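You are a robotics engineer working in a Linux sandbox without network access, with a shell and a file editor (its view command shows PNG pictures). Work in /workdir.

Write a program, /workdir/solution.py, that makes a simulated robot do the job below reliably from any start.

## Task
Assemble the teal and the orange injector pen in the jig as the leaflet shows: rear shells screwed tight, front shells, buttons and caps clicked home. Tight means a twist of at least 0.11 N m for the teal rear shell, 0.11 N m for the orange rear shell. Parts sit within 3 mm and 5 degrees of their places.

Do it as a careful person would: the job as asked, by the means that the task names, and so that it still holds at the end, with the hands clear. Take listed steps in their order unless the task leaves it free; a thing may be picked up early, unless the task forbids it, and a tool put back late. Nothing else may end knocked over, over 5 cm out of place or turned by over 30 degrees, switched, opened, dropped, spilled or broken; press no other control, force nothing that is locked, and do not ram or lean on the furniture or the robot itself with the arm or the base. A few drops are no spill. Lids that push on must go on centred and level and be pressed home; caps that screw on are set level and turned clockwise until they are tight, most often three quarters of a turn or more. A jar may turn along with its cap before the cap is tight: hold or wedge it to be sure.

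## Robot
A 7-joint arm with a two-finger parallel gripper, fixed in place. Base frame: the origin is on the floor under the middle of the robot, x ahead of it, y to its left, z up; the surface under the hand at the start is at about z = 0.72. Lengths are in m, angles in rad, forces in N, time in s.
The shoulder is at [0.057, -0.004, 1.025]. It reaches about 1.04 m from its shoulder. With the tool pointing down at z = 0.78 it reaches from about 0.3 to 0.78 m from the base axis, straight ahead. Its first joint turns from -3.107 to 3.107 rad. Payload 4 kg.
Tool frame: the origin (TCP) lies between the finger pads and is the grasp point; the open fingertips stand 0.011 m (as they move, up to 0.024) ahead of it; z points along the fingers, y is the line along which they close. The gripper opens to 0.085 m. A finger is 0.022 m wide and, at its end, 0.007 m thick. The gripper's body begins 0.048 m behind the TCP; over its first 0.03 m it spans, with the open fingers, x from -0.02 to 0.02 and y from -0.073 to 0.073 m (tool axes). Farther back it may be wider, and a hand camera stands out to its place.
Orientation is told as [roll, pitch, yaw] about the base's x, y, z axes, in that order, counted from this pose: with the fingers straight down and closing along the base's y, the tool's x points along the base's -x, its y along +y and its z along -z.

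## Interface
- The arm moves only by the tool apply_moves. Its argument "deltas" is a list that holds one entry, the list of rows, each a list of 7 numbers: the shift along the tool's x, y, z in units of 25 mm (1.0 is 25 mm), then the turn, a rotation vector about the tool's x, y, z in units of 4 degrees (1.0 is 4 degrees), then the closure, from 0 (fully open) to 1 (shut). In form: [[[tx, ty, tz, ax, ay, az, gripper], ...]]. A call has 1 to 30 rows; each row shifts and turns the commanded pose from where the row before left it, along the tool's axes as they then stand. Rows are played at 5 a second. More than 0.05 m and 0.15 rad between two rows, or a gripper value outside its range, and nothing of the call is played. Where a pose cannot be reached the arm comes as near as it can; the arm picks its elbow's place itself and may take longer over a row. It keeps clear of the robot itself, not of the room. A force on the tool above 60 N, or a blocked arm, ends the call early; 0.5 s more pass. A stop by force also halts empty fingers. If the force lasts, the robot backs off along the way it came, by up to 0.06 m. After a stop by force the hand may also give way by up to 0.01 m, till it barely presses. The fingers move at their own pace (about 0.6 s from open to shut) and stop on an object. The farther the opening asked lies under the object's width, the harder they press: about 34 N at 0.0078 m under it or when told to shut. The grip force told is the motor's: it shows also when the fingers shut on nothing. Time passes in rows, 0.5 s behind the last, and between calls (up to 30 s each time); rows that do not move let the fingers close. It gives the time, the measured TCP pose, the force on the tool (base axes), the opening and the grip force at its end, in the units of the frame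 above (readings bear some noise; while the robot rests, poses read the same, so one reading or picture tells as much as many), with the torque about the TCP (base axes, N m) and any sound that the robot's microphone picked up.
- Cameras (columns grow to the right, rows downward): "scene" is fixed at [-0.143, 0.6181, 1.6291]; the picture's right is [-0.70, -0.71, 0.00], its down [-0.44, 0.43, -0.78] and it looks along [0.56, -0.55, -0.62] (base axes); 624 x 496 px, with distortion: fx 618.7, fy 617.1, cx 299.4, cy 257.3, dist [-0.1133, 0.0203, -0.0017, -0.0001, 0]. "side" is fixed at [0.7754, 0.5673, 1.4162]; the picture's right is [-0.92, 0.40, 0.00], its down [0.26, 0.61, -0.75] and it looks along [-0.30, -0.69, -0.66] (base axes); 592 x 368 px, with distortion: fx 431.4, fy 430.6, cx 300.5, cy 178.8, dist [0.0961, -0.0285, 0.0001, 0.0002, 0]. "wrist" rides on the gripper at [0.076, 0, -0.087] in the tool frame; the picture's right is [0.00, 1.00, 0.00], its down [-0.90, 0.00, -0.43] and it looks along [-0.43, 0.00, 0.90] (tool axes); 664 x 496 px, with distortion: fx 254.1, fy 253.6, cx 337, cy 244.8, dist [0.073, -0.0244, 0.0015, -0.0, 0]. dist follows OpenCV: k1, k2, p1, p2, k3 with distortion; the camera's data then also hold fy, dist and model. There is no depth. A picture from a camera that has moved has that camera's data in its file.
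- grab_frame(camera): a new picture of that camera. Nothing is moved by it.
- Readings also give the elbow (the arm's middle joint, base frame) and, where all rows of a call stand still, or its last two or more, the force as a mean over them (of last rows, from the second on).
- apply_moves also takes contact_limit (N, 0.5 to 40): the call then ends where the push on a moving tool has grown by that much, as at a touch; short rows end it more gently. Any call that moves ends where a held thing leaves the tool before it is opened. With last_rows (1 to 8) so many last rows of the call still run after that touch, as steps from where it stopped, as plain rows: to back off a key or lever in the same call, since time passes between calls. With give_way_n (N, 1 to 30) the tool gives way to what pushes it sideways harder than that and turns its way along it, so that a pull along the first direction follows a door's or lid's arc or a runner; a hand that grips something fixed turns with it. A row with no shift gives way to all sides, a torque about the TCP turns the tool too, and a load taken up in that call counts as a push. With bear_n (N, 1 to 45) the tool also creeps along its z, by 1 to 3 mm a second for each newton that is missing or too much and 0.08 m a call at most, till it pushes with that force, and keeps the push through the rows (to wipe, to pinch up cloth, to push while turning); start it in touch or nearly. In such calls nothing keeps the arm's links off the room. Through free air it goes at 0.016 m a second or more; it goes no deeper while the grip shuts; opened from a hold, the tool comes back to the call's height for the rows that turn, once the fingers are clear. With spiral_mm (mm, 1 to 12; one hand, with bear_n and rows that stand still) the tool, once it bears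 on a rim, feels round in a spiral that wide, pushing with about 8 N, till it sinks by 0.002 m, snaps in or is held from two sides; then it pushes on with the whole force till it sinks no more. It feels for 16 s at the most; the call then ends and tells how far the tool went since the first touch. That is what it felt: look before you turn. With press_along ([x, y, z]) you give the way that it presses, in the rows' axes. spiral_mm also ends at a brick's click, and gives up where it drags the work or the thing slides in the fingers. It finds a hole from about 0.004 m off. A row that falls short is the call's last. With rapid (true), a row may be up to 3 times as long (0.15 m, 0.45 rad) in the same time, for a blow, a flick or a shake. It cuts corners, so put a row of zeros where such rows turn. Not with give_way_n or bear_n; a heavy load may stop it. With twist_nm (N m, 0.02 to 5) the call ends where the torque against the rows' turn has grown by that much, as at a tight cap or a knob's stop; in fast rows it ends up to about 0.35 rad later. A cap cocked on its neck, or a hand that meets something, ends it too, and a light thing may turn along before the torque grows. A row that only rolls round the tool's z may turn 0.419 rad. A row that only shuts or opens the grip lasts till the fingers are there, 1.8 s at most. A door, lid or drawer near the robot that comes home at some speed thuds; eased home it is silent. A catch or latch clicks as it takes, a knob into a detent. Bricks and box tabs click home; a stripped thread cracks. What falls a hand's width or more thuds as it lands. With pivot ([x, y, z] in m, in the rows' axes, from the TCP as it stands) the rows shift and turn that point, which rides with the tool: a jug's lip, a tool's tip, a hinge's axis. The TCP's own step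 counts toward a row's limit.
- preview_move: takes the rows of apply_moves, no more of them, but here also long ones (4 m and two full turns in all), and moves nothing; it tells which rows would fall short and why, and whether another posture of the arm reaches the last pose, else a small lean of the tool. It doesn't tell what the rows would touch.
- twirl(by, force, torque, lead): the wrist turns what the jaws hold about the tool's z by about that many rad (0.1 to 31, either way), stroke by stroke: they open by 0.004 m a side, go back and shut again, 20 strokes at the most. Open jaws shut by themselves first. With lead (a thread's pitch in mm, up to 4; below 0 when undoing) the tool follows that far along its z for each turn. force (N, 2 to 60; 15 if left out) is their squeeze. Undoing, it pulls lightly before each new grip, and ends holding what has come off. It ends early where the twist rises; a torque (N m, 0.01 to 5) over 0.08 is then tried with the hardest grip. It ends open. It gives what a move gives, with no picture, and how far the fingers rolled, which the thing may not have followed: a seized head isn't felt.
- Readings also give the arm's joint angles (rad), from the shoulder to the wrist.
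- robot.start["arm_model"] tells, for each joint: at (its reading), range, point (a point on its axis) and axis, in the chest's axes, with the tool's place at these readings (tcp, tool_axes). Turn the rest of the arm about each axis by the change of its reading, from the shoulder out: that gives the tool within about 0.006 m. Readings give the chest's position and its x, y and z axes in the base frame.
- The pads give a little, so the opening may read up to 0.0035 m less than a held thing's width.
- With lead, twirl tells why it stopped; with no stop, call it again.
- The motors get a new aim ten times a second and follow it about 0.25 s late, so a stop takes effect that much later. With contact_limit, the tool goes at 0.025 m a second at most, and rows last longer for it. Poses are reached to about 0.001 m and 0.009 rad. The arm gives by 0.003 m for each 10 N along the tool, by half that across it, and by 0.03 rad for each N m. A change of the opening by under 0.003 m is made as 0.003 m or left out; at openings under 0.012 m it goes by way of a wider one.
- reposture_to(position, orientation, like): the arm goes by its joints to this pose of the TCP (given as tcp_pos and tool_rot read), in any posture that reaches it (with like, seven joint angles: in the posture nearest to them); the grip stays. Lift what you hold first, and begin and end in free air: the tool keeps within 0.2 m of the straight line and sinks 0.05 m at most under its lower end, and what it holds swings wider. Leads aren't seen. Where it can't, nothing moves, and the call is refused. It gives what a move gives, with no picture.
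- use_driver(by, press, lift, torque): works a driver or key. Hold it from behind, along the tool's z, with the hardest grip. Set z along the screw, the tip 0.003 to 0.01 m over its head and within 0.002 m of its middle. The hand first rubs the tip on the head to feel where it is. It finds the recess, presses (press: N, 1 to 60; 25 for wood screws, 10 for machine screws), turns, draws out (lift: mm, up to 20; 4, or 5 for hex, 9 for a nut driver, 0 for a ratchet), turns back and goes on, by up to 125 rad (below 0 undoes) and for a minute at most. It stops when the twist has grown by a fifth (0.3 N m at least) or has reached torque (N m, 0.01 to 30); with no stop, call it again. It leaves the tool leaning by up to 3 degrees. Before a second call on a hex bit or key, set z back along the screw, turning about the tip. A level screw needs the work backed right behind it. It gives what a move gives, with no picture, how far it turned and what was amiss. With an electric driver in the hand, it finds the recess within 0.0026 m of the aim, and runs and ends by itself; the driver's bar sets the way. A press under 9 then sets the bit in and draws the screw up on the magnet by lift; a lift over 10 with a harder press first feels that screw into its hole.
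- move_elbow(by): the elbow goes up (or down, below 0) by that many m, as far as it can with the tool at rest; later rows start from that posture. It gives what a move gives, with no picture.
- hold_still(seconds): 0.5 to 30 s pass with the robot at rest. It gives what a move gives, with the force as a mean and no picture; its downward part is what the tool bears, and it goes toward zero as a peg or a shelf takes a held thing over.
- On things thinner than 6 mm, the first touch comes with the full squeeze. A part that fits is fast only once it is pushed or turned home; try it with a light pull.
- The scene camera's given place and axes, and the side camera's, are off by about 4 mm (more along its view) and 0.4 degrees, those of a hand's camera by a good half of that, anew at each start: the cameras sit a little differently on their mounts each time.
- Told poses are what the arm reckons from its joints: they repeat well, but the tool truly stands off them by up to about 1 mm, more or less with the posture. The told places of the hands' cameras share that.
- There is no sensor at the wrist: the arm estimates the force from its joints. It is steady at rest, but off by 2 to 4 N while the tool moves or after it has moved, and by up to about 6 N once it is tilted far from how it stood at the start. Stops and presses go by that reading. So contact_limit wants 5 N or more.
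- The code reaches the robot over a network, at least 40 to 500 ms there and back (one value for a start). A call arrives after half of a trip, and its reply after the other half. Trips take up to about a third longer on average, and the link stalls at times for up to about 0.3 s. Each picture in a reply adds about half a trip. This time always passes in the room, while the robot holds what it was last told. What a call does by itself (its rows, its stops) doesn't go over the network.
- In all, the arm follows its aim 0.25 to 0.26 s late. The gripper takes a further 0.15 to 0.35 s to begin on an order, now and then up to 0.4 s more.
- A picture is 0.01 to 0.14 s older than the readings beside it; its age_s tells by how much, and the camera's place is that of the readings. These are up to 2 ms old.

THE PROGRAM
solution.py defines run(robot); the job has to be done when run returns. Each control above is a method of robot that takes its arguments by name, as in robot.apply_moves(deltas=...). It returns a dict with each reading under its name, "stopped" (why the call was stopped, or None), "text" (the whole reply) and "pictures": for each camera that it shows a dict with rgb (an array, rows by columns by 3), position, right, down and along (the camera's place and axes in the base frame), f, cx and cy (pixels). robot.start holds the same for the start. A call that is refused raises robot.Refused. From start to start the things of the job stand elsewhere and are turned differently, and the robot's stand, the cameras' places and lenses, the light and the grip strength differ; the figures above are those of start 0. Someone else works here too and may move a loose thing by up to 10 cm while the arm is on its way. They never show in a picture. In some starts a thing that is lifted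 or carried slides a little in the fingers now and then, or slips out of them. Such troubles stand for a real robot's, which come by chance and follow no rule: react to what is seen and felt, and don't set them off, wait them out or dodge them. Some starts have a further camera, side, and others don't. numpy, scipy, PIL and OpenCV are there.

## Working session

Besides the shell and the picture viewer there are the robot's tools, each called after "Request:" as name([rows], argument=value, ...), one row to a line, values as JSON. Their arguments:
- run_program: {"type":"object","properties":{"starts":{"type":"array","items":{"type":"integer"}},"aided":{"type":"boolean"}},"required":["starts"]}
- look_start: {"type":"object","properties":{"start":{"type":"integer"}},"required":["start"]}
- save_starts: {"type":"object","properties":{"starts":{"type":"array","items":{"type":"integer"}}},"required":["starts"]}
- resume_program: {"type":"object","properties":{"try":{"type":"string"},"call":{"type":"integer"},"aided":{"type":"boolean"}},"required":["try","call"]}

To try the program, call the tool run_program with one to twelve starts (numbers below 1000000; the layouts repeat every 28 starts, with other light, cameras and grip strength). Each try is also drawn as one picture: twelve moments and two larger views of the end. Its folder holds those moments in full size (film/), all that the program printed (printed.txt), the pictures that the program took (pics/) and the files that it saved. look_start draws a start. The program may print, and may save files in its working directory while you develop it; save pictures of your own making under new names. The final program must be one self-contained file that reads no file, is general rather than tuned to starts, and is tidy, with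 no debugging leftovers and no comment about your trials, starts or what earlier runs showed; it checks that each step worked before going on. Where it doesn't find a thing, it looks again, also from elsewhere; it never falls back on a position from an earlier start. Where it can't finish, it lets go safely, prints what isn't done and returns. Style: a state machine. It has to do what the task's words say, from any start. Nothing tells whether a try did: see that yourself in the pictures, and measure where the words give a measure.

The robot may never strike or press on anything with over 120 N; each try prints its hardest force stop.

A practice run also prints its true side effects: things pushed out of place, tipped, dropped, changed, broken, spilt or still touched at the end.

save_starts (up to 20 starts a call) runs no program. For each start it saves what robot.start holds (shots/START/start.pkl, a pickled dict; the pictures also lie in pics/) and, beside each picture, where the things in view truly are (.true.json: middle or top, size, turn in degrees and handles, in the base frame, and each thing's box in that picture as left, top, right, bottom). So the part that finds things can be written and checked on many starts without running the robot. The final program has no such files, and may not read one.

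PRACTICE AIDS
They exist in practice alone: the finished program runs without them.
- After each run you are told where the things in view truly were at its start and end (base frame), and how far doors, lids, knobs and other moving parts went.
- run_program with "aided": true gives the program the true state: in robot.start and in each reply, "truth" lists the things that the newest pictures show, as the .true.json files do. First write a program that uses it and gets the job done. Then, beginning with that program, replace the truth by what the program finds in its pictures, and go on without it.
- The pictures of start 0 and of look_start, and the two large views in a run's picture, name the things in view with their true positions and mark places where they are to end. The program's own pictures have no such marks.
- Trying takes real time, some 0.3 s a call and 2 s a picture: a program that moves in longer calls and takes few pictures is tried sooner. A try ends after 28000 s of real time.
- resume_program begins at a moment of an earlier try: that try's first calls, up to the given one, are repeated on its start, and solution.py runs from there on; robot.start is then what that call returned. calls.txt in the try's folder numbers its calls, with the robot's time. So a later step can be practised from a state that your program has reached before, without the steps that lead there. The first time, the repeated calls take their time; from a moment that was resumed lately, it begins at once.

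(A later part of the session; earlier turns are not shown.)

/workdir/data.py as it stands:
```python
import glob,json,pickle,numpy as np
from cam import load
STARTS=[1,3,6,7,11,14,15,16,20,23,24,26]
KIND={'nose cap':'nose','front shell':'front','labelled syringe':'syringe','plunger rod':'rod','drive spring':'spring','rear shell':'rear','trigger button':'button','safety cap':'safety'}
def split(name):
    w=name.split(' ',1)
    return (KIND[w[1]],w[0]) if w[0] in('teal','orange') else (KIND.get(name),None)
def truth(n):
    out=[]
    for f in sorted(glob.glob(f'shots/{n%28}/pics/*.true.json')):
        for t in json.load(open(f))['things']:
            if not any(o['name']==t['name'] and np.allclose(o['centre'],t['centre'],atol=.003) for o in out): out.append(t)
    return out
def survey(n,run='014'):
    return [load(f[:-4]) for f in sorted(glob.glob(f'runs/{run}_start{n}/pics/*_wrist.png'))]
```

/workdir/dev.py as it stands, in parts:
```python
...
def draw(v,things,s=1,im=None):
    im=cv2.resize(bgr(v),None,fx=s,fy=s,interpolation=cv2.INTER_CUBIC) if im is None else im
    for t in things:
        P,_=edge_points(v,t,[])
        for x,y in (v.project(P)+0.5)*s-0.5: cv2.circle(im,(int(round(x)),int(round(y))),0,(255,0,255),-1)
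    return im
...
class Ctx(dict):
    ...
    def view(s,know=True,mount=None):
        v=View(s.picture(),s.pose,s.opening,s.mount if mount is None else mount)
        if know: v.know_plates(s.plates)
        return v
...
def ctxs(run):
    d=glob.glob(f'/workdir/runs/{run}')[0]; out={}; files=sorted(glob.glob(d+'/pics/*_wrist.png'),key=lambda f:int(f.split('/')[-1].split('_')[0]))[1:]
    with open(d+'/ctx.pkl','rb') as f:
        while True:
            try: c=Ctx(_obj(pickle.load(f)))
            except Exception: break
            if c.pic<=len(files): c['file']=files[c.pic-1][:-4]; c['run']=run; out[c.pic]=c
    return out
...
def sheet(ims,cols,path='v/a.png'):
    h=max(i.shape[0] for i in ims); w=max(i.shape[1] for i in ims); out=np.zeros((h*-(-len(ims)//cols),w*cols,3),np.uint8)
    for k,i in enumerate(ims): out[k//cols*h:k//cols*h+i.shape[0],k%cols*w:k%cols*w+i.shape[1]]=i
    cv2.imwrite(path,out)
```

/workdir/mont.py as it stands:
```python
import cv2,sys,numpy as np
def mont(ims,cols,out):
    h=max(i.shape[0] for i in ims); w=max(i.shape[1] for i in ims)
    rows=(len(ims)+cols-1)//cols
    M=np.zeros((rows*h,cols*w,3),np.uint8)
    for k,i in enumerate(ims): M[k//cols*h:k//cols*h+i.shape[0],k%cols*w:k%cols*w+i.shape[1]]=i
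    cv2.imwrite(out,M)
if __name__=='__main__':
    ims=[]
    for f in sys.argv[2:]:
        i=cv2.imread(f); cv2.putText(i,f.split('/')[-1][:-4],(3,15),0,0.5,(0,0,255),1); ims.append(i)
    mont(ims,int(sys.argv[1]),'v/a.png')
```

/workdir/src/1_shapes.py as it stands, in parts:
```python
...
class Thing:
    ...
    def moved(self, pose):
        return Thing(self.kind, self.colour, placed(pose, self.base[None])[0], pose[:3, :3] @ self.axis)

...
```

Request:
run_program(starts=[1,3,6,15,16,20,24,26,17,23], aided=true)

```text
start 1: the program ran to its end; ended at 1008 s after 527 calls; force stops 0; side effects: none; picture: runs/022_start1/film.png
truly, at the start (base frame, m): teal nose cap middle [0.526, 0.055, 0.748], turned -78.0 degrees; teal labelled syringe middle [0.494, 0.261, 0.761], turned 20.0 degrees; plunger rod middle [0.746, 0.136, 0.749], turned -75.0 degrees; drive spring middle [0.76, 0.284, 0.737], turned -81.0 degrees; orange nose cap middle [0.591, -0.184, 0.748], turned -106.0 degrees; orange labelled syringe middle [0.597, -0.104, 0.773], turned -4.0 degrees; plunger rod middle [0.647, -0.035, 0.761], turned 128.0 degrees; drive spring middle [0.488, -0.307, 0.737], turned -149.0 degrees; teal front shell middle [0.562, 0.185, 0.767], turned -78.0 degrees; teal rear shell middle [0.623, 0.198, 0.774], turned -78.0 degrees; teal trigger button middle [0.501, 0.172, 0.74], turned -78.0 degrees; teal safety cap middle [0.587, 0.068, 0.743], turned -78.0 degrees; orange front shell middle [0.618, -0.317, 0.767], turned -106.0 degrees; orange rear shell middle [0.677, -0.334, 0.774], turned -106.0 degrees; orange trigger button middle [0.558, -0.3, 0.74], turned -106.0 degrees; orange safety cap middle [0.65, -0.201, 0.743],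 turned -106.0 degrees
truly, at the end (base frame, m): teal nose cap middle [0.625, -0.009, 0.748], turned -138.0 degrees; teal labelled syringe middle [0.626, -0.01, 0.78], turned -62.0 degrees; plunger rod middle [0.626, -0.1, 0.832], turned 99.0 degrees; drive spring middle [0.628, -0.01, 0.853], turned 150.0 degrees; orange nose cap middle [0.626, -0.1, 0.748], turned -145.0 degrees; orange labelled syringe middle [0.626, -0.1, 0.78], turned -51.0 degrees; plunger rod middle [0.626, -0.01, 0.832], turned 88.0 degrees; drive spring middle [0.626, -0.1, 0.853], turned 158.0 degrees; teal front shell middle [0.625, -0.009, 0.771], turned -151.0 degrees; teal rear shell middle [0.625, -0.009, 0.84], turned -99.0 degrees; teal trigger button middle [0.625, -0.009, 0.883], turned -99.0 degrees; teal safety cap middle [0.625, -0.01, 0.887], turned 49.0 degrees; orange front shell middle [0.626, -0.1, 0.771], turned -136.0 degrees; orange rear shell middle [0.626, -0.1, 0.84], turned -137.0 degrees; orange trigger button middle [0.626, -0.1, 0.883], turned -101.0 degrees; orange safety cap middle [0.626, -0.1, 0.886], turned -128.0 degrees

start 3: the program ran to its end; ended at 858 s after 490 calls; force stops 0; side effects: none; picture: runs/022_start3/film.png
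truly, at the start (base frame, m): teal nose cap middle [0.648, 0.21, 0.748], turned -99.0 degrees; teal labelled syringe middle [0.58, 0.105, 0.761], turned 26.0 degrees; plunger rod middle [0.578, 0.058, 0.749], turned -20.0 degrees; drive spring middle [0.568, 0.365, 0.737], turned -5.0 degrees; orange nose cap middle [0.652, -0.098, 0.748], turned -95.0 degrees; orange labelled syringe middle [0.799, -0.119, 0.773], turned 173.0 degrees; plunger rod middle [0.707, -0.283, 0.749], turned -115.0 degrees; drive spring middle [0.67, 0.087, 0.749], turned -102.0 degrees; teal front shell middle [0.727, 0.319, 0.767], turned -99.0 degrees; teal rear shell middle [0.788, 0.31, 0.774], turned -99.0 degrees; teal trigger button middle [0.665, 0.328, 0.74], turned -99.0 degrees; teal safety cap middle [0.709, 0.2, 0.743], turned -99.0 degrees; orange front shell middle [0.704, -0.223, 0.767], turned -95.0 degrees; orange rear shell middle [0.765, -0.228, 0.774], turned -95.0 degrees; orange trigger button middle [0.642, -0.218, 0.74], turned -95.0 degrees; orange safety cap middle [0.714, -0.103, 0.743], turned -95.0 degrees
truly, at the end (base frame, m): teal nose cap middle [0.675, 0.091, 0.748], turned -89.0 degrees; teal labelled syringe middle [0.674, 0.091, 0.78], turned 44.0 degrees; plunger rod middle [0.674, 0.091, 0.832], turned 2.0 degrees; drive spring middle [0.675, 0.0, 0.853], turned -45.0 degrees; orange nose cap middle [0.675, 0.0, 0.748], turned -174.0 degrees; orange labelled syringe middle [0.675, 0.0, 0.78], turned 143.0 degrees; plunger rod middle [0.675, 0.0, 0.832], turned -132.0 degrees; drive spring middle [0.675, 0.091, 0.853], turned -146.0 degrees; teal front shell middle [0.675, 0.091, 0.771], turned -99.0 degrees; teal rear shell middle [0.675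, 0.091, 0.84], turned -92.0 degrees; teal trigger button middle [0.675, 0.091, 0.883], turned -118.0 degrees; teal safety cap middle [0.675, 0.091, 0.886], turned -76.0 degrees; orange front shell middle [0.675, 0.0, 0.771], turned -119.0 degrees; orange rear shell middle [0.675, 0.0, 0.84], turned -165.0 degrees; orange trigger button middle [0.675, 0.0, 0.883], turned -46.0 degrees; orange safety cap middle [0.675, 0.0, 0.886], turned -56.0 degrees

start 6: the program ran to its end; ended at 1049 s after 512 calls; force stops 0; side effects: none; picture: runs/022_start6/film.png
truly, at the start (base frame, m): teal nose cap middle [0.573, 0.15, 0.748], turned -90.0 degrees; teal labelled syringe middle [0.518, 0.312, 0.761], turned 10.0 degrees; plunger rod middle [0.741, 0.265, 0.749], turned -115.0 degrees; drive spring middle [0.738, 0.061, 0.737], turned 21.0 degrees; orange nose cap middle [0.543, -0.178, 0.748], turned -83.0 degrees; orange labelled syringe middle [0.565, -0.021, 0.761], turned -60.0 degrees; plunger rod middle [0.742, -0.224, 0.729], turned -85.0 degrees; drive spring middle [0.675, -0.009, 0.737], turned 125.0 degrees; teal front shell middle [0.635, 0.27, 0.767], turned -90.0 degrees; teal rear shell middle [0.697, 0.27, 0.774], turned -90.0 degrees; teal trigger button middle [0.573, 0.27, 0.74], turned -90.0 degrees; teal safety cap middle [0.635, 0.15, 0.743], turned -90.0 degrees; orange front shell middle [0.621, -0.289, 0.767], turned -83.0 degrees; orange rear shell middle [0.682, -0.281, 0.774], turned -83.0 degrees; orange trigger button middle [0.541, -0.285, 0.74], turned -145.0 degrees; orange safety cap middle [0.605, -0.17, 0.743], turned -83.0 degrees
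truly, at the end (base frame, m): teal nose cap middle [0.625, 0.041, 0.748], turned -144.0 degrees; teal labelled syringe middle [0.625, 0.041, 0.78], turned -60.0 degrees; plunger rod middle [0.625, -0.05, 0.832], turned 29.0 degrees; drive spring middle [0.626, -0.051, 0.853], turned -121.0 degrees; orange nose cap middle [0.625, -0.05, 0.748], turned -97.0 degrees; orange labelled syringe middle [0.625, -0.05, 0.78], turned -104.0 degrees; plunger rod middle [0.625, 0.041, 0.832], turned 155.0 degrees; drive spring middle [0.627, 0.041, 0.853], turned 116.0 degrees; teal front shell middle [0.625, 0.041, 0.771], turned -152.0 degrees; teal rear shell middle [0.625, 0.041, 0.84], turned -105.0 degrees; teal trigger button middle [0.625, 0.041, 0.883], turned -110.0 degrees; teal safety cap middle [0.625, 0.041, 0.886], turned -85.0 degrees; orange front shell middle [0.625, -0.05, 0.771], turned -104.0 degrees; orange rear shell middle [0.625, -0.05, 0.84], turned -136.0 degrees; orange trigger button middle [0.625, -0.05, 0.883], turned -137.0 degrees; orange safety cap middle [0.625, -0.05, 0.886], turned -86.0 degrees

start 15: the program ran to its end; ended at 1081 s after 512 calls; force stops 0; side effects: none; picture: runs/022_start15/film.png
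truly, at the start (base frame, m): teal nose cap middle [0.469, 0.136, 0.748], turned -90.0 degrees; teal labelled syringe middle [0.468, 0.075, 0.761], turned -144.0 degrees; plunger rod middle [0.436, -0.033, 0.749], turned 99.0 degrees; drive spring middle [0.734, 0.262, 0.737], turned 15.0 degrees; orange nose cap middle [0.549, -0.197, 0.748], turned -95.0 degrees; orange labelled syringe middle [0.462, -0.311, 0.761], turned 105.0 degrees; plunger rod middle [0.502, -0.15, 0.729], turned 89.0 degrees; drive spring middle [0.645, -0.005, 0.737], turned -98.0 degrees; teal front shell middle [0.531, 0.256, 0.767], turned -90.0 degrees; teal rear shell middle [0.593, 0.257, 0.774], turned -90.0 degrees; teal trigger button middle [0.454, 0.266, 0.74], turned 128.0 degrees; teal safety cap middle [0.531, 0.136, 0.743], turned -90.0 degrees; orange front shell middle [0.601, -0.322, 0.767], turned -95.0 degrees; orange rear shell middle [0.662, -0.327, 0.774], turned -95.0 degrees; orange trigger button middle [0.532, -0.298, 0.74], turned 67.0 degrees; orange safety cap middle [0.611, -0.202, 0.743], turned -95.0 degrees
truly, at the end (base frame, m): teal nose cap middle [0.575, -0.01, 0.748], turned 172.0 degrees; teal labelled syringe middle [0.576, -0.009, 0.78], turned 155.0 degrees; plunger rod middle [0.576, -0.009, 0.832], turned 51.0 degrees; drive spring middle [0.574, -0.101, 0.853], turned -80.0 degrees; orange nose cap middle [0.575, -0.1, 0.748], turned -137.0 degrees; orange labelled syringe middle [0.575, -0.1, 0.78], turned 79.0 degrees; plunger rod middle [0.575, -0.1, 0.832], turned 124.0 degrees; drive spring middle [0.576, -0.01, 0.853], turned -104.0 degrees; teal front shell middle [0.575, -0.01, 0.771], turned -168.0 degrees; teal rear shell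 middle [0.575, -0.01, 0.84], turned -121.0 degrees; teal trigger button middle [0.575, -0.01, 0.883], turned 70.0 degrees; teal safety cap middle [0.575, -0.01, 0.886], turned -76.0 degrees; orange front shell middle [0.575, -0.1, 0.771], turned -129.0 degrees; orange rear shell middle [0.575, -0.1, 0.84], turned -161.0 degrees; orange trigger button middle [0.575, -0.1, 0.883], turned 117.0 degrees; orange safety cap middle [0.575, -0.1, 0.886], turned -116.0 degrees

start 16: the program ran to its end; ended at 909 s after 509 calls; force stops 0; side effects: none; picture: runs/022_start16/film.png
truly, at the start (base frame, m): teal nose cap middle [0.531, 0.173, 0.748], turned -128.0 degrees; teal labelled syringe middle [0.529, -0.012, 0.761], turned -89.0 degrees; plunger rod middle [0.618, 0.114, 0.761], turned 171.0 degrees; drive spring middle [0.718, -0.058, 0.737], turned -145.0 degrees; orange nose cap middle [0.443, -0.244, 0.748], turned -76.0 degrees; orange labelled syringe middle [0.714, -0.413, 0.761], turned 114.0 degrees; plunger rod middle [0.65, -0.107, 0.761], turned -107.0 degrees; drive spring middle [0.413, -0.336, 0.728], turned 105.0 degrees; teal front shell middle [0.654, 0.23, 0.767], turned -128.0 degrees; teal rear shell middle [0.703, 0.192, 0.774], turned -128.0 degrees; teal trigger button middle [0.626, 0.273, 0.74], turned 101.0 degrees; teal safety cap middle [0.58, 0.135, 0.743], turned -128.0 degrees; orange front shell middle [0.533, -0.345, 0.767], turned -76.0 degrees; orange rear shell middle [0.593, -0.33, 0.774], turned -76.0 degrees; orange trigger button middle [0.473, -0.36, 0.74], turned -76.0 degrees; orange safety cap middle [0.503, -0.229, 0.743], turned -76.0 degrees
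truly, at the end (base frame, m): teal nose cap middle [0.625, -0.01, 0.748], turned 161.0 degrees; teal labelled syringe middle [0.625, -0.009, 0.78], turned -139.0 degrees; plunger rod middle [0.625, -0.009, 0.832], turned 109.0 degrees; drive spring middle [0.625, -0.009, 0.853], turned -87.0 degrees; orange nose cap middle [0.625, -0.1, 0.748], turned -102.0 degrees; orange labelled syringe middle [0.625, -0.1, 0.78], turned 133.0 degrees; plunger rod middle [0.625, -0.101, 0.832], turned -158.0 degrees; drive spring middle [0.625, -0.101, 0.853], turned -148.0 degrees; teal front shell middle [0.625, -0.01, 0.771], turned 174.0 degrees; teal rear shell middle [0.625, -0.01, 0.84], turned -179.0 degrees; teal trigger button middle [0.625, -0.01, 0.883], turned 93.0 degrees; teal safety cap middle [0.625, -0.01, 0.886], turned -105.0 degrees; orange front shell middle [0.625, -0.1, 0.771], turned -99.0 degrees; orange rear shell middle [0.625, -0.1, 0.84], turned -102.0 degrees; orange trigger button middle [0.625, -0.1, 0.883], turned -49.0 degrees; orange safety cap middle [0.625, -0.1, 0.886], turned -90.0 degrees

start 20: the program ran to its end; ended at 1618 s after 768 calls; force stops 0; side effects: none; picture: runs/022_start20/film.png
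truly, at the start (base frame, m): teal nose cap middle [0.544, 0.343, 0.748], turned -89.0 degrees; teal labelled syringe middle [0.783, 0.423, 0.761], turned -56.0 degrees; plunger rod middle [0.626, 0.131, 0.761], turned -137.0 degrees; drive spring middle [0.716, 0.185, 0.737], turned -102.0 degrees; orange nose cap middle [0.542, -0.075, 0.748], turned -55.0 degrees; orange labelled syringe middle [0.515, 0.199, 0.761], turned -113.0 degrees; plunger rod middle [0.685, 0.005, 0.749], turned 99.0 degrees; drive spring middle [0.65, 0.208, 0.749], turned 7.0 degrees; teal front shell middle [0.604, 0.464, 0.767], turned -89.0 degrees; teal rear shell middle [0.666, 0.465, 0.774], turned -89.0 degrees; teal trigger button middle [0.558, 0.454, 0.74], turned 153.0 degrees; teal safety cap middle [0.606, 0.344, 0.743], turned -89.0 degrees; orange front shell middle [0.662, -0.137, 0.767], turned -55.0 degrees; orange rear shell middle [0.699, -0.112, 0.775], turned -136.0 degrees; orange trigger button middle [0.611, -0.173, 0.74], turned -55.0 degrees; orange safety cap middle [0.592, -0.039, 0.743], turned -55.0 degrees
truly, at the end (base frame, m): teal nose cap middle [0.624, 0.196, 0.765], turned -170.0 degrees; teal labelled syringe middle [0.617, 0.228, 0.758], turned 64.0 degrees; plunger rod middle [0.559, 0.192, 0.739], turned -85.0 degrees; drive spring middle [0.601, 0.298, 0.741], turned -131.0 degrees; orange nose cap middle [0.637, 0.138, 0.746], turned 55.0 degrees; orange labelled syringe middle [0.609, 0.158, 0.746], turned -126.0 degrees; plunger rod middle [0.606, 0.278, 0.746], turned 30.0 degrees; drive spring middle [0.538, 0.205, 0.731], turned -129.0 degrees; teal front shell middle [0.619, 0.219, 0.76], turned -169.0 degrees; teal rear shell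 middle [0.604, 0.285, 0.747], turned -177.0 degrees; teal trigger button middle [0.558, 0.454, 0.74], turned 153.0 degrees; teal safety cap middle [0.605, 0.345, 0.743], turned -91.0 degrees; orange front shell middle [0.618, 0.152, 0.746], turned 55.0 degrees; orange rear shell middle [0.632, 0.11, 0.813], turned -78.0 degrees; orange trigger button middle [0.642, 0.012, 0.761], turned 4.0 degrees; orange safety cap middle [0.519, 0.065, 0.759], turned 4.0 degrees

start 24: the program ran to its end; ended at 1645 s after 790 calls; force stops 0; side effects: none; picture: runs/022_start24/film.png
truly, at the start (base frame, m): teal nose cap middle [0.65, 0.286, 0.748], turned -99.0 degrees; teal labelled syringe middle [0.858, 0.258, 0.761], turned -108.0 degrees; plunger rod middle [0.583, 0.22, 0.749], turned -146.0 degrees; drive spring middle [0.586, 0.395, 0.737], turned -73.0 degrees; orange nose cap middle [0.598, -0.112, 0.748], turned -75.0 degrees; orange labelled syringe middle [0.728, 0.108, 0.773], turned -177.0 degrees; plunger rod middle [0.647, 0.072, 0.749], turned 64.0 degrees; drive spring middle [0.784, 0.179, 0.737], turned -36.0 degrees; teal front shell middle [0.73, 0.395, 0.767], turned -99.0 degrees; teal rear shell middle [0.791, 0.386, 0.774], turned -99.0 degrees; teal trigger button middle [0.668, 0.405, 0.74], turned -99.0 degrees; teal safety cap middle [0.711, 0.277, 0.743], turned -99.0 degrees; orange front shell middle [0.689, -0.212, 0.767], turned -75.0 degrees; orange rear shell middle [0.749, -0.196, 0.774], turned -75.0 degrees; orange trigger button middle [0.608, -0.222, 0.74], turned 131.0 degrees; orange safety cap middle [0.658, -0.096, 0.743], turned -75.0 degrees
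truly, at the end (base frame, m): teal nose cap middle [0.723, 0.147, 0.762], turned 12.0 degrees; teal labelled syringe middle [0.718, 0.179, 0.763], turned 11.0 degrees; plunger rod middle [0.726, 0.05, 0.832], turned -162.0 degrees; drive spring middle [0.726, 0.05, 0.853], turned -133.0 degrees; orange nose cap middle [0.726, 0.05, 0.748], turned -60.0 degrees; orange labelled syringe middle [0.726, 0.05, 0.78], turned 178.0 degrees; plunger rod middle [0.71, 0.231, 0.764], turned -174.0 degrees; drive spring middle [0.706, 0.252, 0.764], turned -173.0 degrees; teal front shell middle [0.719, 0.17, 0.763], turned 12.0 degrees; teal rear shell middle [0.709, 0.239, 0.767], turned 8.0 degrees; teal trigger button middle [0.668, 0.405, 0.74], turned -99.0 degrees; teal safety cap middle [0.711, 0.277, 0.743], turned -99.0 degrees; orange front shell middle [0.726, 0.05, 0.771], turned -54.0 degrees; orange rear shell middle [0.749, -0.196, 0.774], turned -75.0 degrees; orange trigger button middle [0.607, -0.222, 0.74], turned 131.0 degrees; orange safety cap middle [0.658, -0.096, 0.743], turned -75.0 degrees

start 26: the program ran to its end; ended at 927 s after 518 calls; force stops 0; side effects: none; picture: runs/022_start26/film.png
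truly, at the start (base frame, m): teal nose cap middle [0.491, 0.26, 0.748], turned -80.0 degrees; teal labelled syringe middle [0.651, 0.152, 0.761], turned -139.0 degrees; plunger rod middle [0.447, 0.046, 0.749], turned 30.0 degrees; drive spring middle [0.598, 0.2, 0.728], turned -172.0 degrees; orange nose cap middle [0.456, -0.099, 0.748], turned -78.0 degrees; orange labelled syringe middle [0.684, -0.26, 0.761], turned -142.0 degrees; plunger rod middle [0.514, 0.174, 0.749], turned -24.0 degrees; drive spring middle [0.57, 0.08, 0.749], turned -8.0 degrees; teal front shell middle [0.531, 0.389, 0.767], turned -80.0 degrees; teal rear shell middle [0.592, 0.4, 0.774], turned -80.0 degrees; teal trigger button middle [0.47, 0.378, 0.74], turned -80.0 degrees; teal safety cap middle [0.552, 0.271, 0.743], turned -80.0 degrees; orange front shell middle [0.542, -0.204, 0.767], turned -78.0 degrees; orange rear shell middle [0.602, -0.191, 0.774], turned -78.0 degrees; orange trigger button middle [0.482, -0.199, 0.74], turned 66.0 degrees; orange safety cap middle [0.517, -0.086, 0.743], turned -78.0 degrees
truly, at the end (base frame, m): teal nose cap middle [0.575, 0.14, 0.748], turned -140.0 degrees; teal labelled syringe middle [0.575, 0.14, 0.78], turned 130.0 degrees; plunger rod middle [0.575, 0.05, 0.832], turned -22.0 degrees; drive spring middle [0.575, 0.05, 0.853], turned -83.0 degrees; orange nose cap middle [0.575, 0.05, 0.748], turned -112.0 degrees; orange labelled syringe middle [0.575, 0.05, 0.78], turned -108.0 degrees; plunger rod middle [0.575, 0.14, 0.832], turned -59.0 degrees; drive spring middle [0.576, 0.14, 0.853], turned -19.0 degrees; teal front shell middle [0.575, 0.14, 0.771], turned -148.0 degrees; teal rear shell middle [0.575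, 0.14, 0.84], turned -117.0 degrees; teal trigger button middle [0.575, 0.14, 0.883], turned -90.0 degrees; teal safety cap middle [0.575, 0.14, 0.886], turned -76.0 degrees; orange front shell middle [0.575, 0.05, 0.771], turned -104.0 degrees; orange rear shell middle [0.575, 0.05, 0.84], turned -63.0 degrees; orange trigger button middle [0.575, 0.05, 0.883], turned 91.0 degrees; orange safety cap middle [0.575, 0.05, 0.886], turned -35.0 degrees

start 17: the program ran to its end; ended at 1201 s after 569 calls; force stops 0; side effects: none; picture: runs/022_start17/film.png
truly, at the start (base frame, m): teal nose cap middle [0.496, 0.178, 0.748], turned -91.0 degrees; teal labelled syringe middle [0.715, 0.186, 0.761], turned 33.0 degrees; plunger rod middle [0.707, 0.321, 0.749], turned 28.0 degrees; drive spring middle [0.603, 0.259, 0.749], turned -84.0 degrees; orange nose cap middle [0.473, -0.224, 0.748], turned -65.0 degrees; orange labelled syringe middle [0.629, 0.041, 0.761], turned 102.0 degrees; plunger rod middle [0.592, -0.128, 0.749], turned 85.0 degrees; drive spring middle [0.543, -0.102, 0.737], turned -166.0 degrees; teal front shell middle [0.56, 0.297, 0.767], turned -91.0 degrees; teal rear shell middle [0.622, 0.295, 0.774], turned -91.0 degrees; teal trigger button middle [0.498, 0.298, 0.74], turned -91.0 degrees; teal safety cap middle [0.558, 0.177, 0.743], turned -91.0 degrees; orange front shell middle [0.579, -0.308, 0.767], turned -65.0 degrees; orange rear shell middle [0.635, -0.282, 0.774], turned -65.0 degrees; orange trigger button middle [0.54, -0.337, 0.74], turned 166.0 degrees; orange safety cap middle [0.529, -0.198, 0.743], turned -65.0 degrees
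truly, at the end (base frame, m): teal nose cap middle [0.575, 0.041, 0.748], turned -153.0 degrees; teal labelled syringe middle [0.576, 0.041, 0.78], turned -22.0 degrees; plunger rod middle [0.576, -0.05, 0.832], turned -46.0 degrees; drive spring middle [0.576, -0.05, 0.853], turned 174.0 degrees; orange nose cap middle [0.575, -0.05, 0.748], turned -104.0 degrees; orange labelled syringe middle [0.576, -0.05, 0.78], turned 35.0 degrees; plunger rod middle [0.576, 0.04, 0.832], turned 68.0 degrees; drive spring middle [0.577, 0.04, 0.853], turned -175.0 degrees; teal front shell middle [0.575, 0.041, 0.771], turned -161.0 degrees; teal rear shell middle [0.575, 0.041, 0.84], turned -127.0 degrees; teal trigger button middle [0.575, 0.041, 0.883], turned -103.0 degrees; teal safety cap middle [0.575, 0.041, 0.886], turned -89.0 degrees; orange front shell middle [0.575, -0.05, 0.771], turned -102.0 degrees; orange rear shell middle [0.575, -0.05, 0.84], turned -45.0 degrees; orange trigger button middle [0.575, -0.05, 0.883], turned 88.0 degrees; orange safety cap middle [0.575, -0.05, 0.886], turned -80.0 degrees

start 23: the program ran to its end; ended at 1055 s after 533 calls; force stops 0; side effects: none; picture: runs/022_start23/film.png
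truly, at the start (base frame, m): teal nose cap middle [0.649, 0.113, 0.748], turned -91.0 degrees; teal labelled syringe middle [0.85, 0.283, 0.761], turned -113.0 degrees; plunger rod middle [0.573, 0.116, 0.749], turned 133.0 degrees; drive spring middle [0.724, -0.13, 0.749], turned -115.0 degrees; orange nose cap middle [0.623, -0.224, 0.748], turned -112.0 degrees; orange labelled syringe middle [0.83, -0.036, 0.761], turned -50.0 degrees; plunger rod middle [0.656, 0.023, 0.749], turned 124.0 degrees; drive spring middle [0.731, -0.062, 0.749], turned 81.0 degrees; teal front shell middle [0.712, 0.232, 0.767], turned -91.0 degrees; teal rear shell middle [0.774, 0.232, 0.774], turned -91.0 degrees; teal trigger button middle [0.65, 0.233, 0.74], turned -91.0 degrees; teal safety cap middle [0.711, 0.112, 0.743], turned -91.0 degrees; orange front shell middle [0.634, -0.359, 0.767], turned -112.0 degrees; orange rear shell middle [0.691, -0.382, 0.774], turned -112.0 degrees; orange trigger button middle [0.577, -0.335, 0.74], turned -112.0 degrees; orange safety cap middle [0.68, -0.248, 0.743], turned -112.0 degrees
truly, at the end (base frame, m): teal nose cap middle [0.725, -0.01, 0.748], turned 124.0 degrees; teal labelled syringe middle [0.726, -0.01, 0.78], turned 124.0 degrees; plunger rod middle [0.726, -0.101, 0.832], turned 178.0 degrees; drive spring middle [0.726, -0.101, 0.853], turned 5.0 degrees; orange nose cap middle [0.725, -0.1, 0.748], turned -30.0 degrees; orange labelled syringe middle [0.726, -0.101, 0.78], turned -93.0 degrees; plunger rod middle [0.726, -0.01, 0.832], turned -15.0 degrees; drive spring middle [0.725, -0.012, 0.853], turned -70.0 degrees; teal front shell middle [0.725, -0.01, 0.771], turned 117.0 degrees; teal rear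 shell middle [0.725, -0.01, 0.84], turned 163.0 degrees; teal trigger button middle [0.725, -0.01, 0.883], turned -125.0 degrees; teal safety cap middle [0.726, -0.01, 0.887], turned -71.0 degrees; orange front shell middle [0.725, -0.1, 0.771], turned -36.0 degrees; orange rear shell middle [0.725, -0.1, 0.84], turned -10.0 degrees; orange trigger button middle [0.725, -0.1, 0.883], turned -95.0 degrees; orange safety cap middle [0.725, -0.1, 0.886], turned -131.0 degrees
```

```bash
cd /workdir; for d in runs/022_*; do echo $d; grep -E "Setback|Not done|Both|Traceback|taper|END" $d/printed.txt | cut -c1-200 | head -14; done
```

```text
runs/022_start1
Both pens are assembled.
END 1008.2 cpu 124.239584918 
runs/022_start15
   taper -0.86 axis [1.0, -0.01, -0.0] views 23
   taper 0.67 axis [-1.0, 0.01, 0.0] views 25
Both pens are assembled.
END 1081.3 cpu 130.318911774 
runs/022_start16
Both pens are assembled.
END 909.1 cpu 122.252843706 
runs/022_start17
Setback in state insert: the spring is caught above its place
Both pens are assembled.
END 1200.6 cpu 156.82716712 
runs/022_start20
Setback in state insert: the orange rear shell is caught above its place
Setback in state check: the orange rear shell is not seen where it was let go
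Setback in state choose: the orange rear shell is not found
Setback in state choose: the orange rear shell is not found
Setback in state choose: the orange rear shell is not found
Setback in state choose: the orange rear shell is not found
Setback in state choose: the orange rear shell is not found
Setback in state choose: the orange rear shell is not found
Not done: rear shell of the orange pen, trigger button of the teal pen, trigger button of the orange pen, safety cap of the teal pen, safety cap of the orange pen
END 1617.9 cpu 365.386730869 
runs/022_start23
Both pens are assembled.
END 1055.3 cpu 123.26422642 
runs/022_start24
Setback in state grasp: the spring is not gripped
Setback in state screw: the teal rear shell is not felt
Setback in state choose: the teal rear shell is not found
Setback in state choose: the teal rear shell is not found
Setback in state choose: the teal rear shell is not found
Setback in state choose: the teal rear shell is not found
Setback in state choose: the teal rear shell is not found
Setback in state choose: the teal rear shell is not found
Setback in state choose: the teal rear shell is not found
Not done: rear shell of the teal pen, rear shell of the orange pen, trigger button of the teal pen, trigger button of the orange pen, safety cap of the teal pen, safety cap of the orange pen
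END 1644.9 cpu 399.014659279 
runs/022_start26
Both pens are assembled.
END 927.3 cpu 127.531733098 
runs/022_start3
Both pens are assembled.
END 857.6 cpu 111.263255422 
runs/022_start6
   taper 0.40 axis [1.0, 0.08, -0.01] views 23
   taper 0.36 axis [1.0, 0.09, -0.0] views 25
Both pens are assembled.
END 1048.9 cpu 131.732011443 
```

```bash
cd /workdir && for s in 20 24; do n=$(grep -v '^$' runs/022_start$s/printed.txt | grep -n "Setback" | head -1 | cut -d: -f1); grep -v '^$' runs/022_start$s/printed.txt | sed -n "$((n-32)),$((n+2))p" | cut -c1-210; echo; done
```

```text
      probe rear z 0.84 yaw 172.0 front 139.0 rel 33.0 tilt 1
      call 328 t 641.5 rows 1 {} p [625.9, 190.9, 898.8] F [-0.4, -0.7, -0.8] Mz -0.15 w 22.3 ff 0.1  
      call 329 t 642.4 rows 1 {} p [624.6, 191.4, 898.6] F [-0.4, 0.6, -0.3] Mz -0.13 w 22.3 ff 0.0  
      call 332 t 650.5 rows 2 {'contact_limit': 6} p [625.0, 191.0, 898.8] F [-1.5, 0.2, -0.1] Mz -0.11 w 22.3 ff 0.1  stopped in row 2: the force on the tool changed by as much as was asked; the commanded pose
   touch 0.6
      call 333 t 651.8 rows 1 {} p [624.1, 191.0, 899.3] F [-1.6, 1.2, 1.6] Mz -0.14 w 16.1 ff 37.9  
      call 334 t 667.9 rows 21 {'bear_n': 38, 'twist_nm': 0.6} p [625.7, 190.9, 897.8] F [-3.0, -0.5, 38.4] Mz 0.01 w 15.6 ff 38.1  
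      probe rear z 0.84 yaw -119.0 front -152.0 rel 33.0 tilt 0
      call 336 t 671.4 rows 1 {} p [625.2, 190.7, 898.9] F [1.0, 0.4, -0.5] Mz -0.06 w 22.3 ff 0.2  
      call 337 t 672.3 rows 1 {} p [624.2, 190.7, 899.4] F [-0.3, 1.7, -1.2] Mz -0.08 w 22.3 ff 0.0  
      call 340 t 680.5 rows 2 {'contact_limit': 6} p [625.0, 190.2, 898.7] F [-0.6, 0.6, 0.2] Mz 0.0 w 22.3 ff 0.3  stopped in row 2: the force on the tool changed by as much as was asked; the commanded pose no
   touch 0.5
choose [call 341 t 681.8 cpu 106] ('rear shell', 'orange')
   orange rear shell at [699.0, -112.0, 774.0] ax [0.0, 0.0, 1.0] -> [626.0, 100.0, 804.0] ax [0.0, 0.0, 1.0] tilt 0 base [0.0, 0.0, 74.0] room [12.0, 12.0] drop 0.0 pick [-0.0, 0.0, -0.0] place [-0.0, 0.0, -0.
approach [call 341 t 681.8 cpu 107] 
      call 342 t 683.8 rows 1 {} p [624.7, 191.2, 923.1] F [-1.0, 0.9, -0.6] Mz -0.29 w 41.3 ff 0.0  
      call 344 t 691.5 rows 1 {} p [699.1, -111.2, 852.8] F [-0.6, 1.0, -0.5] Mz 0.04 w 41.3 ff 0.0  
   pic 93 recognise orange rear shell 0.64 (0.85, 0.49, 0.8) base [698.3, -112.2, 732.0] true-est [-0.3, 0.2, 1.0] tilt 1 yaw -137.0 
   pic 94 recognise orange rear shell 0.65 (0.88, 0.47, 1.6) base [698.3, -112.3, 732.0] true-est [-0.3, 0.3, 1.0] tilt 1 yaw -137.0 
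grasp [call 347 t 693.5 cpu 108] 
      call 348 t 696.5 rows 2 {'contact_limit': 10} p [697.8, -112.1, 805.3] F [-0.7, 1.2, -0.1] Mz 0.14 w 41.3 ff 0.1  
      call 349 t 698.5 rows 1 {} p [697.9, -112.4, 805.6] F [-1.4, -0.2, 0.4] Mz 0.11 w 28.8 ff 37.2  
carry [call 349 t 698.5 cpu 108] 
line_up [call 350 t 702.0 cpu 108] 
   pic 95 held 0.08/1.7 0.00/8.8 0.00/9.6 now [0.6, 0.0, 0.0] true-est [8.9, -6.6, 4.1] tilt 37 yaw -155.0
   pic 95 pen [627.0, 102.7] true-est [-10.0, 46.3, -25.0] tilt 90 yaw 56.0
   pic 96 held 0.08/1.0 0.01/8.6 -0.00/9.1 now [0.6, 0.0, 0.0] true-est [8.1, -5.4, 4.1] tilt 37 yaw -155.0
   pic 96 pen [627.7, 105.8] true-est [-10.7, 43.2, -25.0] tilt 90 yaw 56.0
insert [call 354 t 706.3 cpu 108] 
      call 355 t 707.6 rows 3 {'contact_limit': 8} p [628.4, 104.9, 953.5] F [-0.1, -0.8, -3.8] Mz -0.01 w 28.8 ff 38.1  stopped in row 1: the force on the tool changed by as much as was asked; the commanded po
      call 356 t 713.8 rows 8 {'bear_n': 8, 'spiral_mm': 3} p [623.7, 93.4, 925.2] F [0.2, 0.2, -4.4] Mz -0.22 w 28.8 ff 37.6  stopped in row 8: it sank and bears again, or is held from two sides; the commanded
      call 358 t 716.2 rows 3 {'contact_limit': 8} p [623.4, 92.7, 923.4] F [0.8, 0.4, -5.2] Mz -0.09 w 28.8 ff 37.7  stopped in row 2: the force on the tool changed by as much as was asked; the commanded pose 
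Setback in state insert: the orange rear shell is caught above its place
recover [call 358 t 716.2 cpu 109] 
      call 359 t 717.1 rows 1 {} p [623.7, 93.8, 924.4] F [-0.5, 0.7, -5.1] Mz -0.17 w 28.8 ff 37.5  

   pic 69 recognise plunger rod 0.30 (0.22, 0.41, 0.0) base [724.9, 139.1, 802.9] true-est [0.1, 0.9, 0.1] tilt 0 yaw 68.0 absent spring 0.24 dz -0.1
   pic 70 recognise plunger rod 0.63 (0.86, 0.46, 0.6) base [724.9, 139.1, 802.9] true-est [0.1, 0.9, 0.1] tilt 0 yaw 68.0 absent spring 0.07 dz -0.1
choose [call 222 t 382.9 cpu 79] ('plunger rod', 'orange')
   plunger rod at [583.0, 219.0, 749.0] ax [0.0, 0.0, 1.0] -> [726.0, 49.0, 803.0] ax [0.0, 0.0, 1.0] tilt 0 base [0.0, 0.0, 61.0] room [12.0, 12.0] drop 0.0 pick [-0.0, 0.0, -0.0] place [-0.0, 0.0, -0.0]
approach [call 222 t 382.9 cpu 79] 
      call 223 t 384.6 rows 1 {} p [725.8, 27.2, 876.6] F [1.9, 0.0, 1.0] Mz -0.08 w 22.8 ff 0.1  
   pic 71 recognise plunger rod 0.49 (0.85, 0.29, 1.0) base [583.1, 219.0, 720.0] true-est [-0.1, 1.0, 0.0] tilt 0 yaw -146.0 
   pic 72 recognise plunger rod 0.51 (0.88, 0.3, 2.0) base [583.0, 219.0, 720.0] true-est [-0.0, 1.0, 0.0] tilt 0 yaw -146.0 
grasp [call 227 t 389.1 cpu 80] 
      call 228 t 391.6 rows 2 {'contact_limit': 10} p [583.0, 219.3, 780.7] F [0.1, 0.1, 2.0] Mz 0.05 w 22.8 ff 0.1  
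      call 229 t 393.0 rows 1 {} p [583.1, 219.3, 781.0] F [0.3, 0.3, 2.3] Mz 0.04 w 10.0 ff 36.8  
carry [call 229 t 393.0 cpu 80] 
line_up [call 230 t 396.0 cpu 80] 
   pic 73 held 0.47/0.9 0.04/8.2 0.32/0.8 now [-0.2, 0.0, -0.3] true-est [0.3, 1.1, 0.1] tilt 1 yaw -162.0
   pic 73 pen [725.5, 49.2] true-est [0.5, 0.8, 0.0] tilt 0 yaw -54.0
   pic 74 held 0.47/0.4 0.06/8.4 0.32/0.5 now [-0.2, 0.0, -0.3] true-est [0.3, 1.6, 0.2] tilt 0 yaw -162.0
   pic 74 pen [725.6, 49.2] true-est [0.4, 0.8, 0.0] tilt 0 yaw -54.0
insert [call 234 t 399.8 cpu 81] 
      call 235 t 401.6 rows 2 {'contact_limit': 8} p [726.3, 49.1, 864.1] F [0.5, 0.9, 4.4] Mz 0.08 w 10.0 ff 36.6  
release [call 235 t 401.6 cpu 81] 
      call 236 t 403.1 rows 1 {} p [726.2, 49.3, 860.9] F [0.9, 1.2, 0.2] Mz -0.06 w 22.8 ff 0.0  
check [call 237 t 404.4 cpu 81] 
   pic 75 recognise plunger rod 0.66 (0.85, 0.51, 0.6) base [725.0, 49.5, 802.1] true-est [1.0, 0.5, 0.9] tilt 0 yaw -162.0 absent spring 0.14 dz -0.9
choose [call 239 t 407.0 cpu 81] ('spring', 'teal')
   spring at [783.0, 178.0, 737.0] ax [0.0, 0.0, 1.0] -> [725.0, 139.0, 836.0] ax [0.0, 0.0, 1.0] tilt 10 base [-10.0, 0.0, 55.0] room [12.0, 12.0] drop 0.0 pick [0.15, -0.09, -0.52] place [0.17, -0.0, -0.0]
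approach [call 239 t 407.0 cpu 88] 
      call 240 t 415.9 rows 1 {} p [713.4, -61.7, 875.9] F [-0.7, 0.2, 1.1] Mz 0.14 w 26.8 ff 0.1  
   pic 76 recognise spring 0.62 (0.82, 0.47, 1.0) base [782.9, 179.2, 720.0] true-est [1.1, -0.2, 0.0] tilt 0 yaw -36.0 
   pic 77 recognise spring 0.55 (0.86, 0.36, 2.0) base [783.1, 177.4, 720.0] true-est [0.9, 1.6, 0.0] tilt 0 yaw -36.0 
grasp [call 244 t 421.1 cpu 89] 
      call 245 t 422.9 rows 2 {'contact_limit': 10} p [782.9, 177.5, 776.3] F [1.4, -0.2, 1.6] Mz -0.22 w 26.8 ff 0.0  
      call 246 t 424.3 rows 1 {} p [783.5, 178.2, 779.9] F [-0.3, 0.3, 4.4] Mz -0.21 w 5.6 ff 0.2  
Setback in state grasp: the spring is not gripped
recover [call 246 t 424.3 cpu 89] 
      call 247 t 425.2 rows 1 {} p [783.5, 178.2, 779.8] F [-0.4, 0.4, 4.6] Mz -0.21 w 5.6 ff 0.1  
```

```bash
cd /workdir && s=24; grep -v '^$' runs/022_start$s/printed.txt | grep -A200 "Setback in state grasp" | grep -B48 -m1 "Setback in state screw" | cut -c1-215; ls runs/022_start20/film runs/022_start24/film
```

```text
      call 357 t 632.2 rows 1 {} p [725.7, 138.5, 905.2] F [0.9, -1.0, 3.4] Mz -0.06 w 16.0 ff 36.7  
      call 358 t 642.3 rows 21 {'bear_n': 12, 'twist_nm': 0.6} p [725.8, 138.7, 903.2] F [-0.4, -0.8, 10.4] Mz 0.05 w 16.0 ff 36.7  
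      probe rear z 0.845 yaw -112.0 front -129.0 rel 17.0 tilt 0
      call 360 t 645.3 rows 1 {} p [725.8, 138.1, 903.4] F [-0.1, -1.1, -0.4] Mz 0.03 w 22.4 ff 0.1  
      call 361 t 646.2 rows 1 {} p [725.5, 138.1, 904.6] F [-0.6, -0.8, -0.3] Mz -0.01 w 22.4 ff 0.0  
      call 364 t 654.6 rows 2 {'contact_limit': 6} p [724.7, 138.7, 903.1] F [-1.4, 0.3, 1.6] Mz -0.09 w 22.4 ff 0.1  stopped in row 2: the force on the tool changed by as much as was asked; the commanded pose now l
   touch 4.9
      call 365 t 655.9 rows 1 {} p [725.0, 139.0, 903.8] F [-0.6, 0.5, 0.9] Mz -0.11 w 16.0 ff 37.3  
      call 366 t 666.0 rows 21 {'bear_n': 25, 'twist_nm': 0.6} p [725.4, 138.3, 901.1] F [-0.2, -1.1, 23.4] Mz 0.06 w 16.0 ff 37.2  
      probe rear z 0.843 yaw -50.0 front -136.0 rel 86.0 tilt 0
      call 368 t 669.3 rows 1 {} p [725.1, 138.0, 901.6] F [1.7, -0.4, -0.3] Mz -0.03 w 22.4 ff 0.1  
      call 369 t 670.3 rows 1 {} p [724.2, 138.0, 901.4] F [1.9, -0.4, 0.8] Mz 0.01 w 22.4 ff 0.0  
      call 372 t 678.6 rows 2 {'contact_limit': 6} p [724.4, 139.4, 903.3] F [-0.8, -1.1, 2.6] Mz -0.03 w 22.4 ff 0.5  stopped in row 2: the force on the tool changed by as much as was asked; the commanded pose now 
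   touch 5.1
      call 373 t 679.8 rows 1 {} p [724.3, 139.1, 903.8] F [-0.9, -1.2, 3.3] Mz -0.05 w 16.0 ff 36.9  
      call 374 t 689.9 rows 21 {'bear_n': 12, 'twist_nm': 0.6} p [724.9, 138.5, 902.1] F [-2.0, -1.7, 11.1] Mz -0.07 w 16.0 ff 36.5  
      probe rear z 0.843 yaw -110.0 front -116.0 rel 6.0 tilt 4
      call 376 t 692.9 rows 1 {} p [724.8, 138.5, 902.4] F [-1.2, -1.1, -0.9] Mz -0.05 w 22.4 ff 0.1  
      call 377 t 693.8 rows 1 {} p [724.6, 138.6, 903.2] F [-0.5, -1.0, -0.7] Mz 0.01 w 22.4 ff 0.0  
      call 380 t 702.0 rows 2 {'contact_limit': 6} p [725.0, 139.4, 901.1] F [0.7, -1.4, 2.3] Mz 0.07 w 22.4 ff 0.2  stopped in row 2: the force on the tool changed by as much as was asked; the commanded pose now li
   touch 2.9
      call 381 t 703.1 rows 1 {} p [725.2, 138.4, 901.5] F [0.3, -1.2, 2.8] Mz 0.02 w 16.0 ff 36.8  
      call 382 t 713.1 rows 21 {'bear_n': 25, 'twist_nm': 0.6} p [726.0, 138.6, 899.2] F [-0.6, -0.7, 24.5] Mz -0.2 w 16.0 ff 36.7  
      probe rear z 0.841 yaw -49.0 front -124.0 rel 75.0 tilt 1
      call 384 t 716.5 rows 1 {} p [725.9, 138.3, 899.7] F [0.4, -0.7, -0.1] Mz -0.22 w 22.4 ff 0.1  
      call 385 t 717.3 rows 1 {} p [724.4, 139.4, 899.7] F [0.7, -0.9, -0.3] Mz -0.18 w 22.4 ff 0.1  
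      call 388 t 725.6 rows 2 {'contact_limit': 6} p [724.7, 138.5, 899.6] F [-0.7, -0.3, 2.3] Mz -0.09 w 22.4 ff 0.3  stopped in row 2: the force on the tool changed by as much as was asked; the commanded pose now 
   touch 1.4
      call 389 t 727.2 rows 1 {} p [724.7, 138.2, 899.9] F [-0.9, -0.7, 3.8] Mz -0.15 w 16.0 ff 36.5  
      call 390 t 742.1 rows 21 {'bear_n': 38, 'twist_nm': 0.6} p [724.8, 138.3, 897.9] F [-2.1, -3.2, 37.4] Mz -0.02 w 16.0 ff 36.9  
      probe rear z 0.84 yaw 20.0 front 76.0 rel -56.0 tilt 0
      call 392 t 745.1 rows 1 {} p [724.9, 138.0, 898.6] F [-0.9, -2.0, 1.3] Mz -0.17 w 23.2 ff 0.1  
      call 393 t 745.9 rows 1 {} p [724.8, 138.9, 898.5] F [0.3, -2.0, 6.0] Mz -0.1 w 23.2 ff 0.1  
      call 396 t 754.2 rows 2 {'contact_limit': 6} p [724.8, 138.6, 898.7] F [-0.2, -1.2, 2.4] Mz -0.05 w 23.2 ff 0.3  stopped in row 2: the force on the tool changed by as much as was asked; the commanded pose now 
   touch 0.5
      call 397 t 755.6 rows 1 {} p [723.7, 138.2, 899.4] F [-0.5, -2.1, 4.3] Mz -0.04 w 15.6 ff 36.4  
      call 398 t 770.5 rows 21 {'bear_n': 38, 'twist_nm': 0.6} p [724.3, 137.9, 898.0] F [-2.7, -2.7, 38.2] Mz 0.08 w 15.6 ff 37.0  
      probe rear z 0.84 yaw -2.0 front 54.0 rel -56.0 tilt 1
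      call 400 t 773.8 rows 1 {} p [724.4, 138.2, 898.9] F [-0.3, -2.6, 2.1] Mz 0.16 w 23.2 ff 0.0  
      call 401 t 774.6 rows 1 {} p [723.8, 139.0, 898.3] F [0.2, -2.3, 5.5] Mz 0.11 w 23.2 ff 0.1  
      call 404 t 782.9 rows 2 {'contact_limit': 6} p [724.3, 140.1, 901.4] F [1.1, -0.5, 3.8] Mz -0.15 w 23.2 ff 0.0  stopped in row 2: the force on the tool changed by as much as was asked; the commanded pose now l
   touch 3.2
      call 405 t 784.2 rows 1 {} p [723.4, 139.3, 901.4] F [1.0, -1.5, 3.4] Mz -0.17 w 0.0 ff 27.4  
      call 406 t 800.2 rows 21 {'bear_n': 25, 'twist_nm': 0.6} p [726.8, 136.1, 824.8] F [-0.8, -4.5, 7.0] Mz 0.06 w 0.0 ff 27.2  
      probe rear z 0.839 yaw 1.0 front 55.0 rel -54.0 tilt 23
      call 408 t 803.2 rows 1 {} p [726.1, 137.9, 824.8] F [0.3, 0.5, 0.6] Mz 0.02 w 22.8 ff 0.0  
      call 409 t 804.1 rows 1 {} p [727.0, 142.1, 828.3] F [1.0, -0.4, 0.1] Mz -0.23 w 22.8 ff 0.0  
      call 412 t 812.5 rows 2 {'contact_limit': 6} p [725.4, 138.1, 890.5] F [-0.3, 0.0, 1.5] Mz 0.19 w 22.8 ff 0.0  
Setback in state screw: the teal rear shell is not felt
runs/022_start20/film:
00_0s.png
01_41s.png
02_137s.png
03_195s.png
04_271s.png
05_376s.png
06_567s.png
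07_745s.png
08_928s.png
09_1109s.png
10_1379s.png
11_1618s.png

runs/022_start24/film:
00_0s.png
01_37s.png
02_136s.png
03_192s.png
04_304s.png
05_419s.png
06_644s.png
07_801s.png
08_996s.png
09_1175s.png
10_1458s.png
11_1645s.png
```

```bash
cd /workdir && cat > t40.py <<'EOF'
from dev import *
C=ctxs(sys.argv[1]); ims=[]
for k in map(int,sys.argv[2:]):
    c=C[k]; v=c.view(False); things=([c.held.moved(c.pose)] if c.held else [])+sum(c.pens.values(),[])[-1:]
    im=draw(v,things); cv2.putText(im,f'{k} {c.state}',(5,20),0,0.6,(0,255,255),2); ims.append(im)
sheet(ims,2)
EOF
OMP_NUM_THREADS=1 python3 t40.py 022_start20 92 93 94 95
```

```text
(no output)
```

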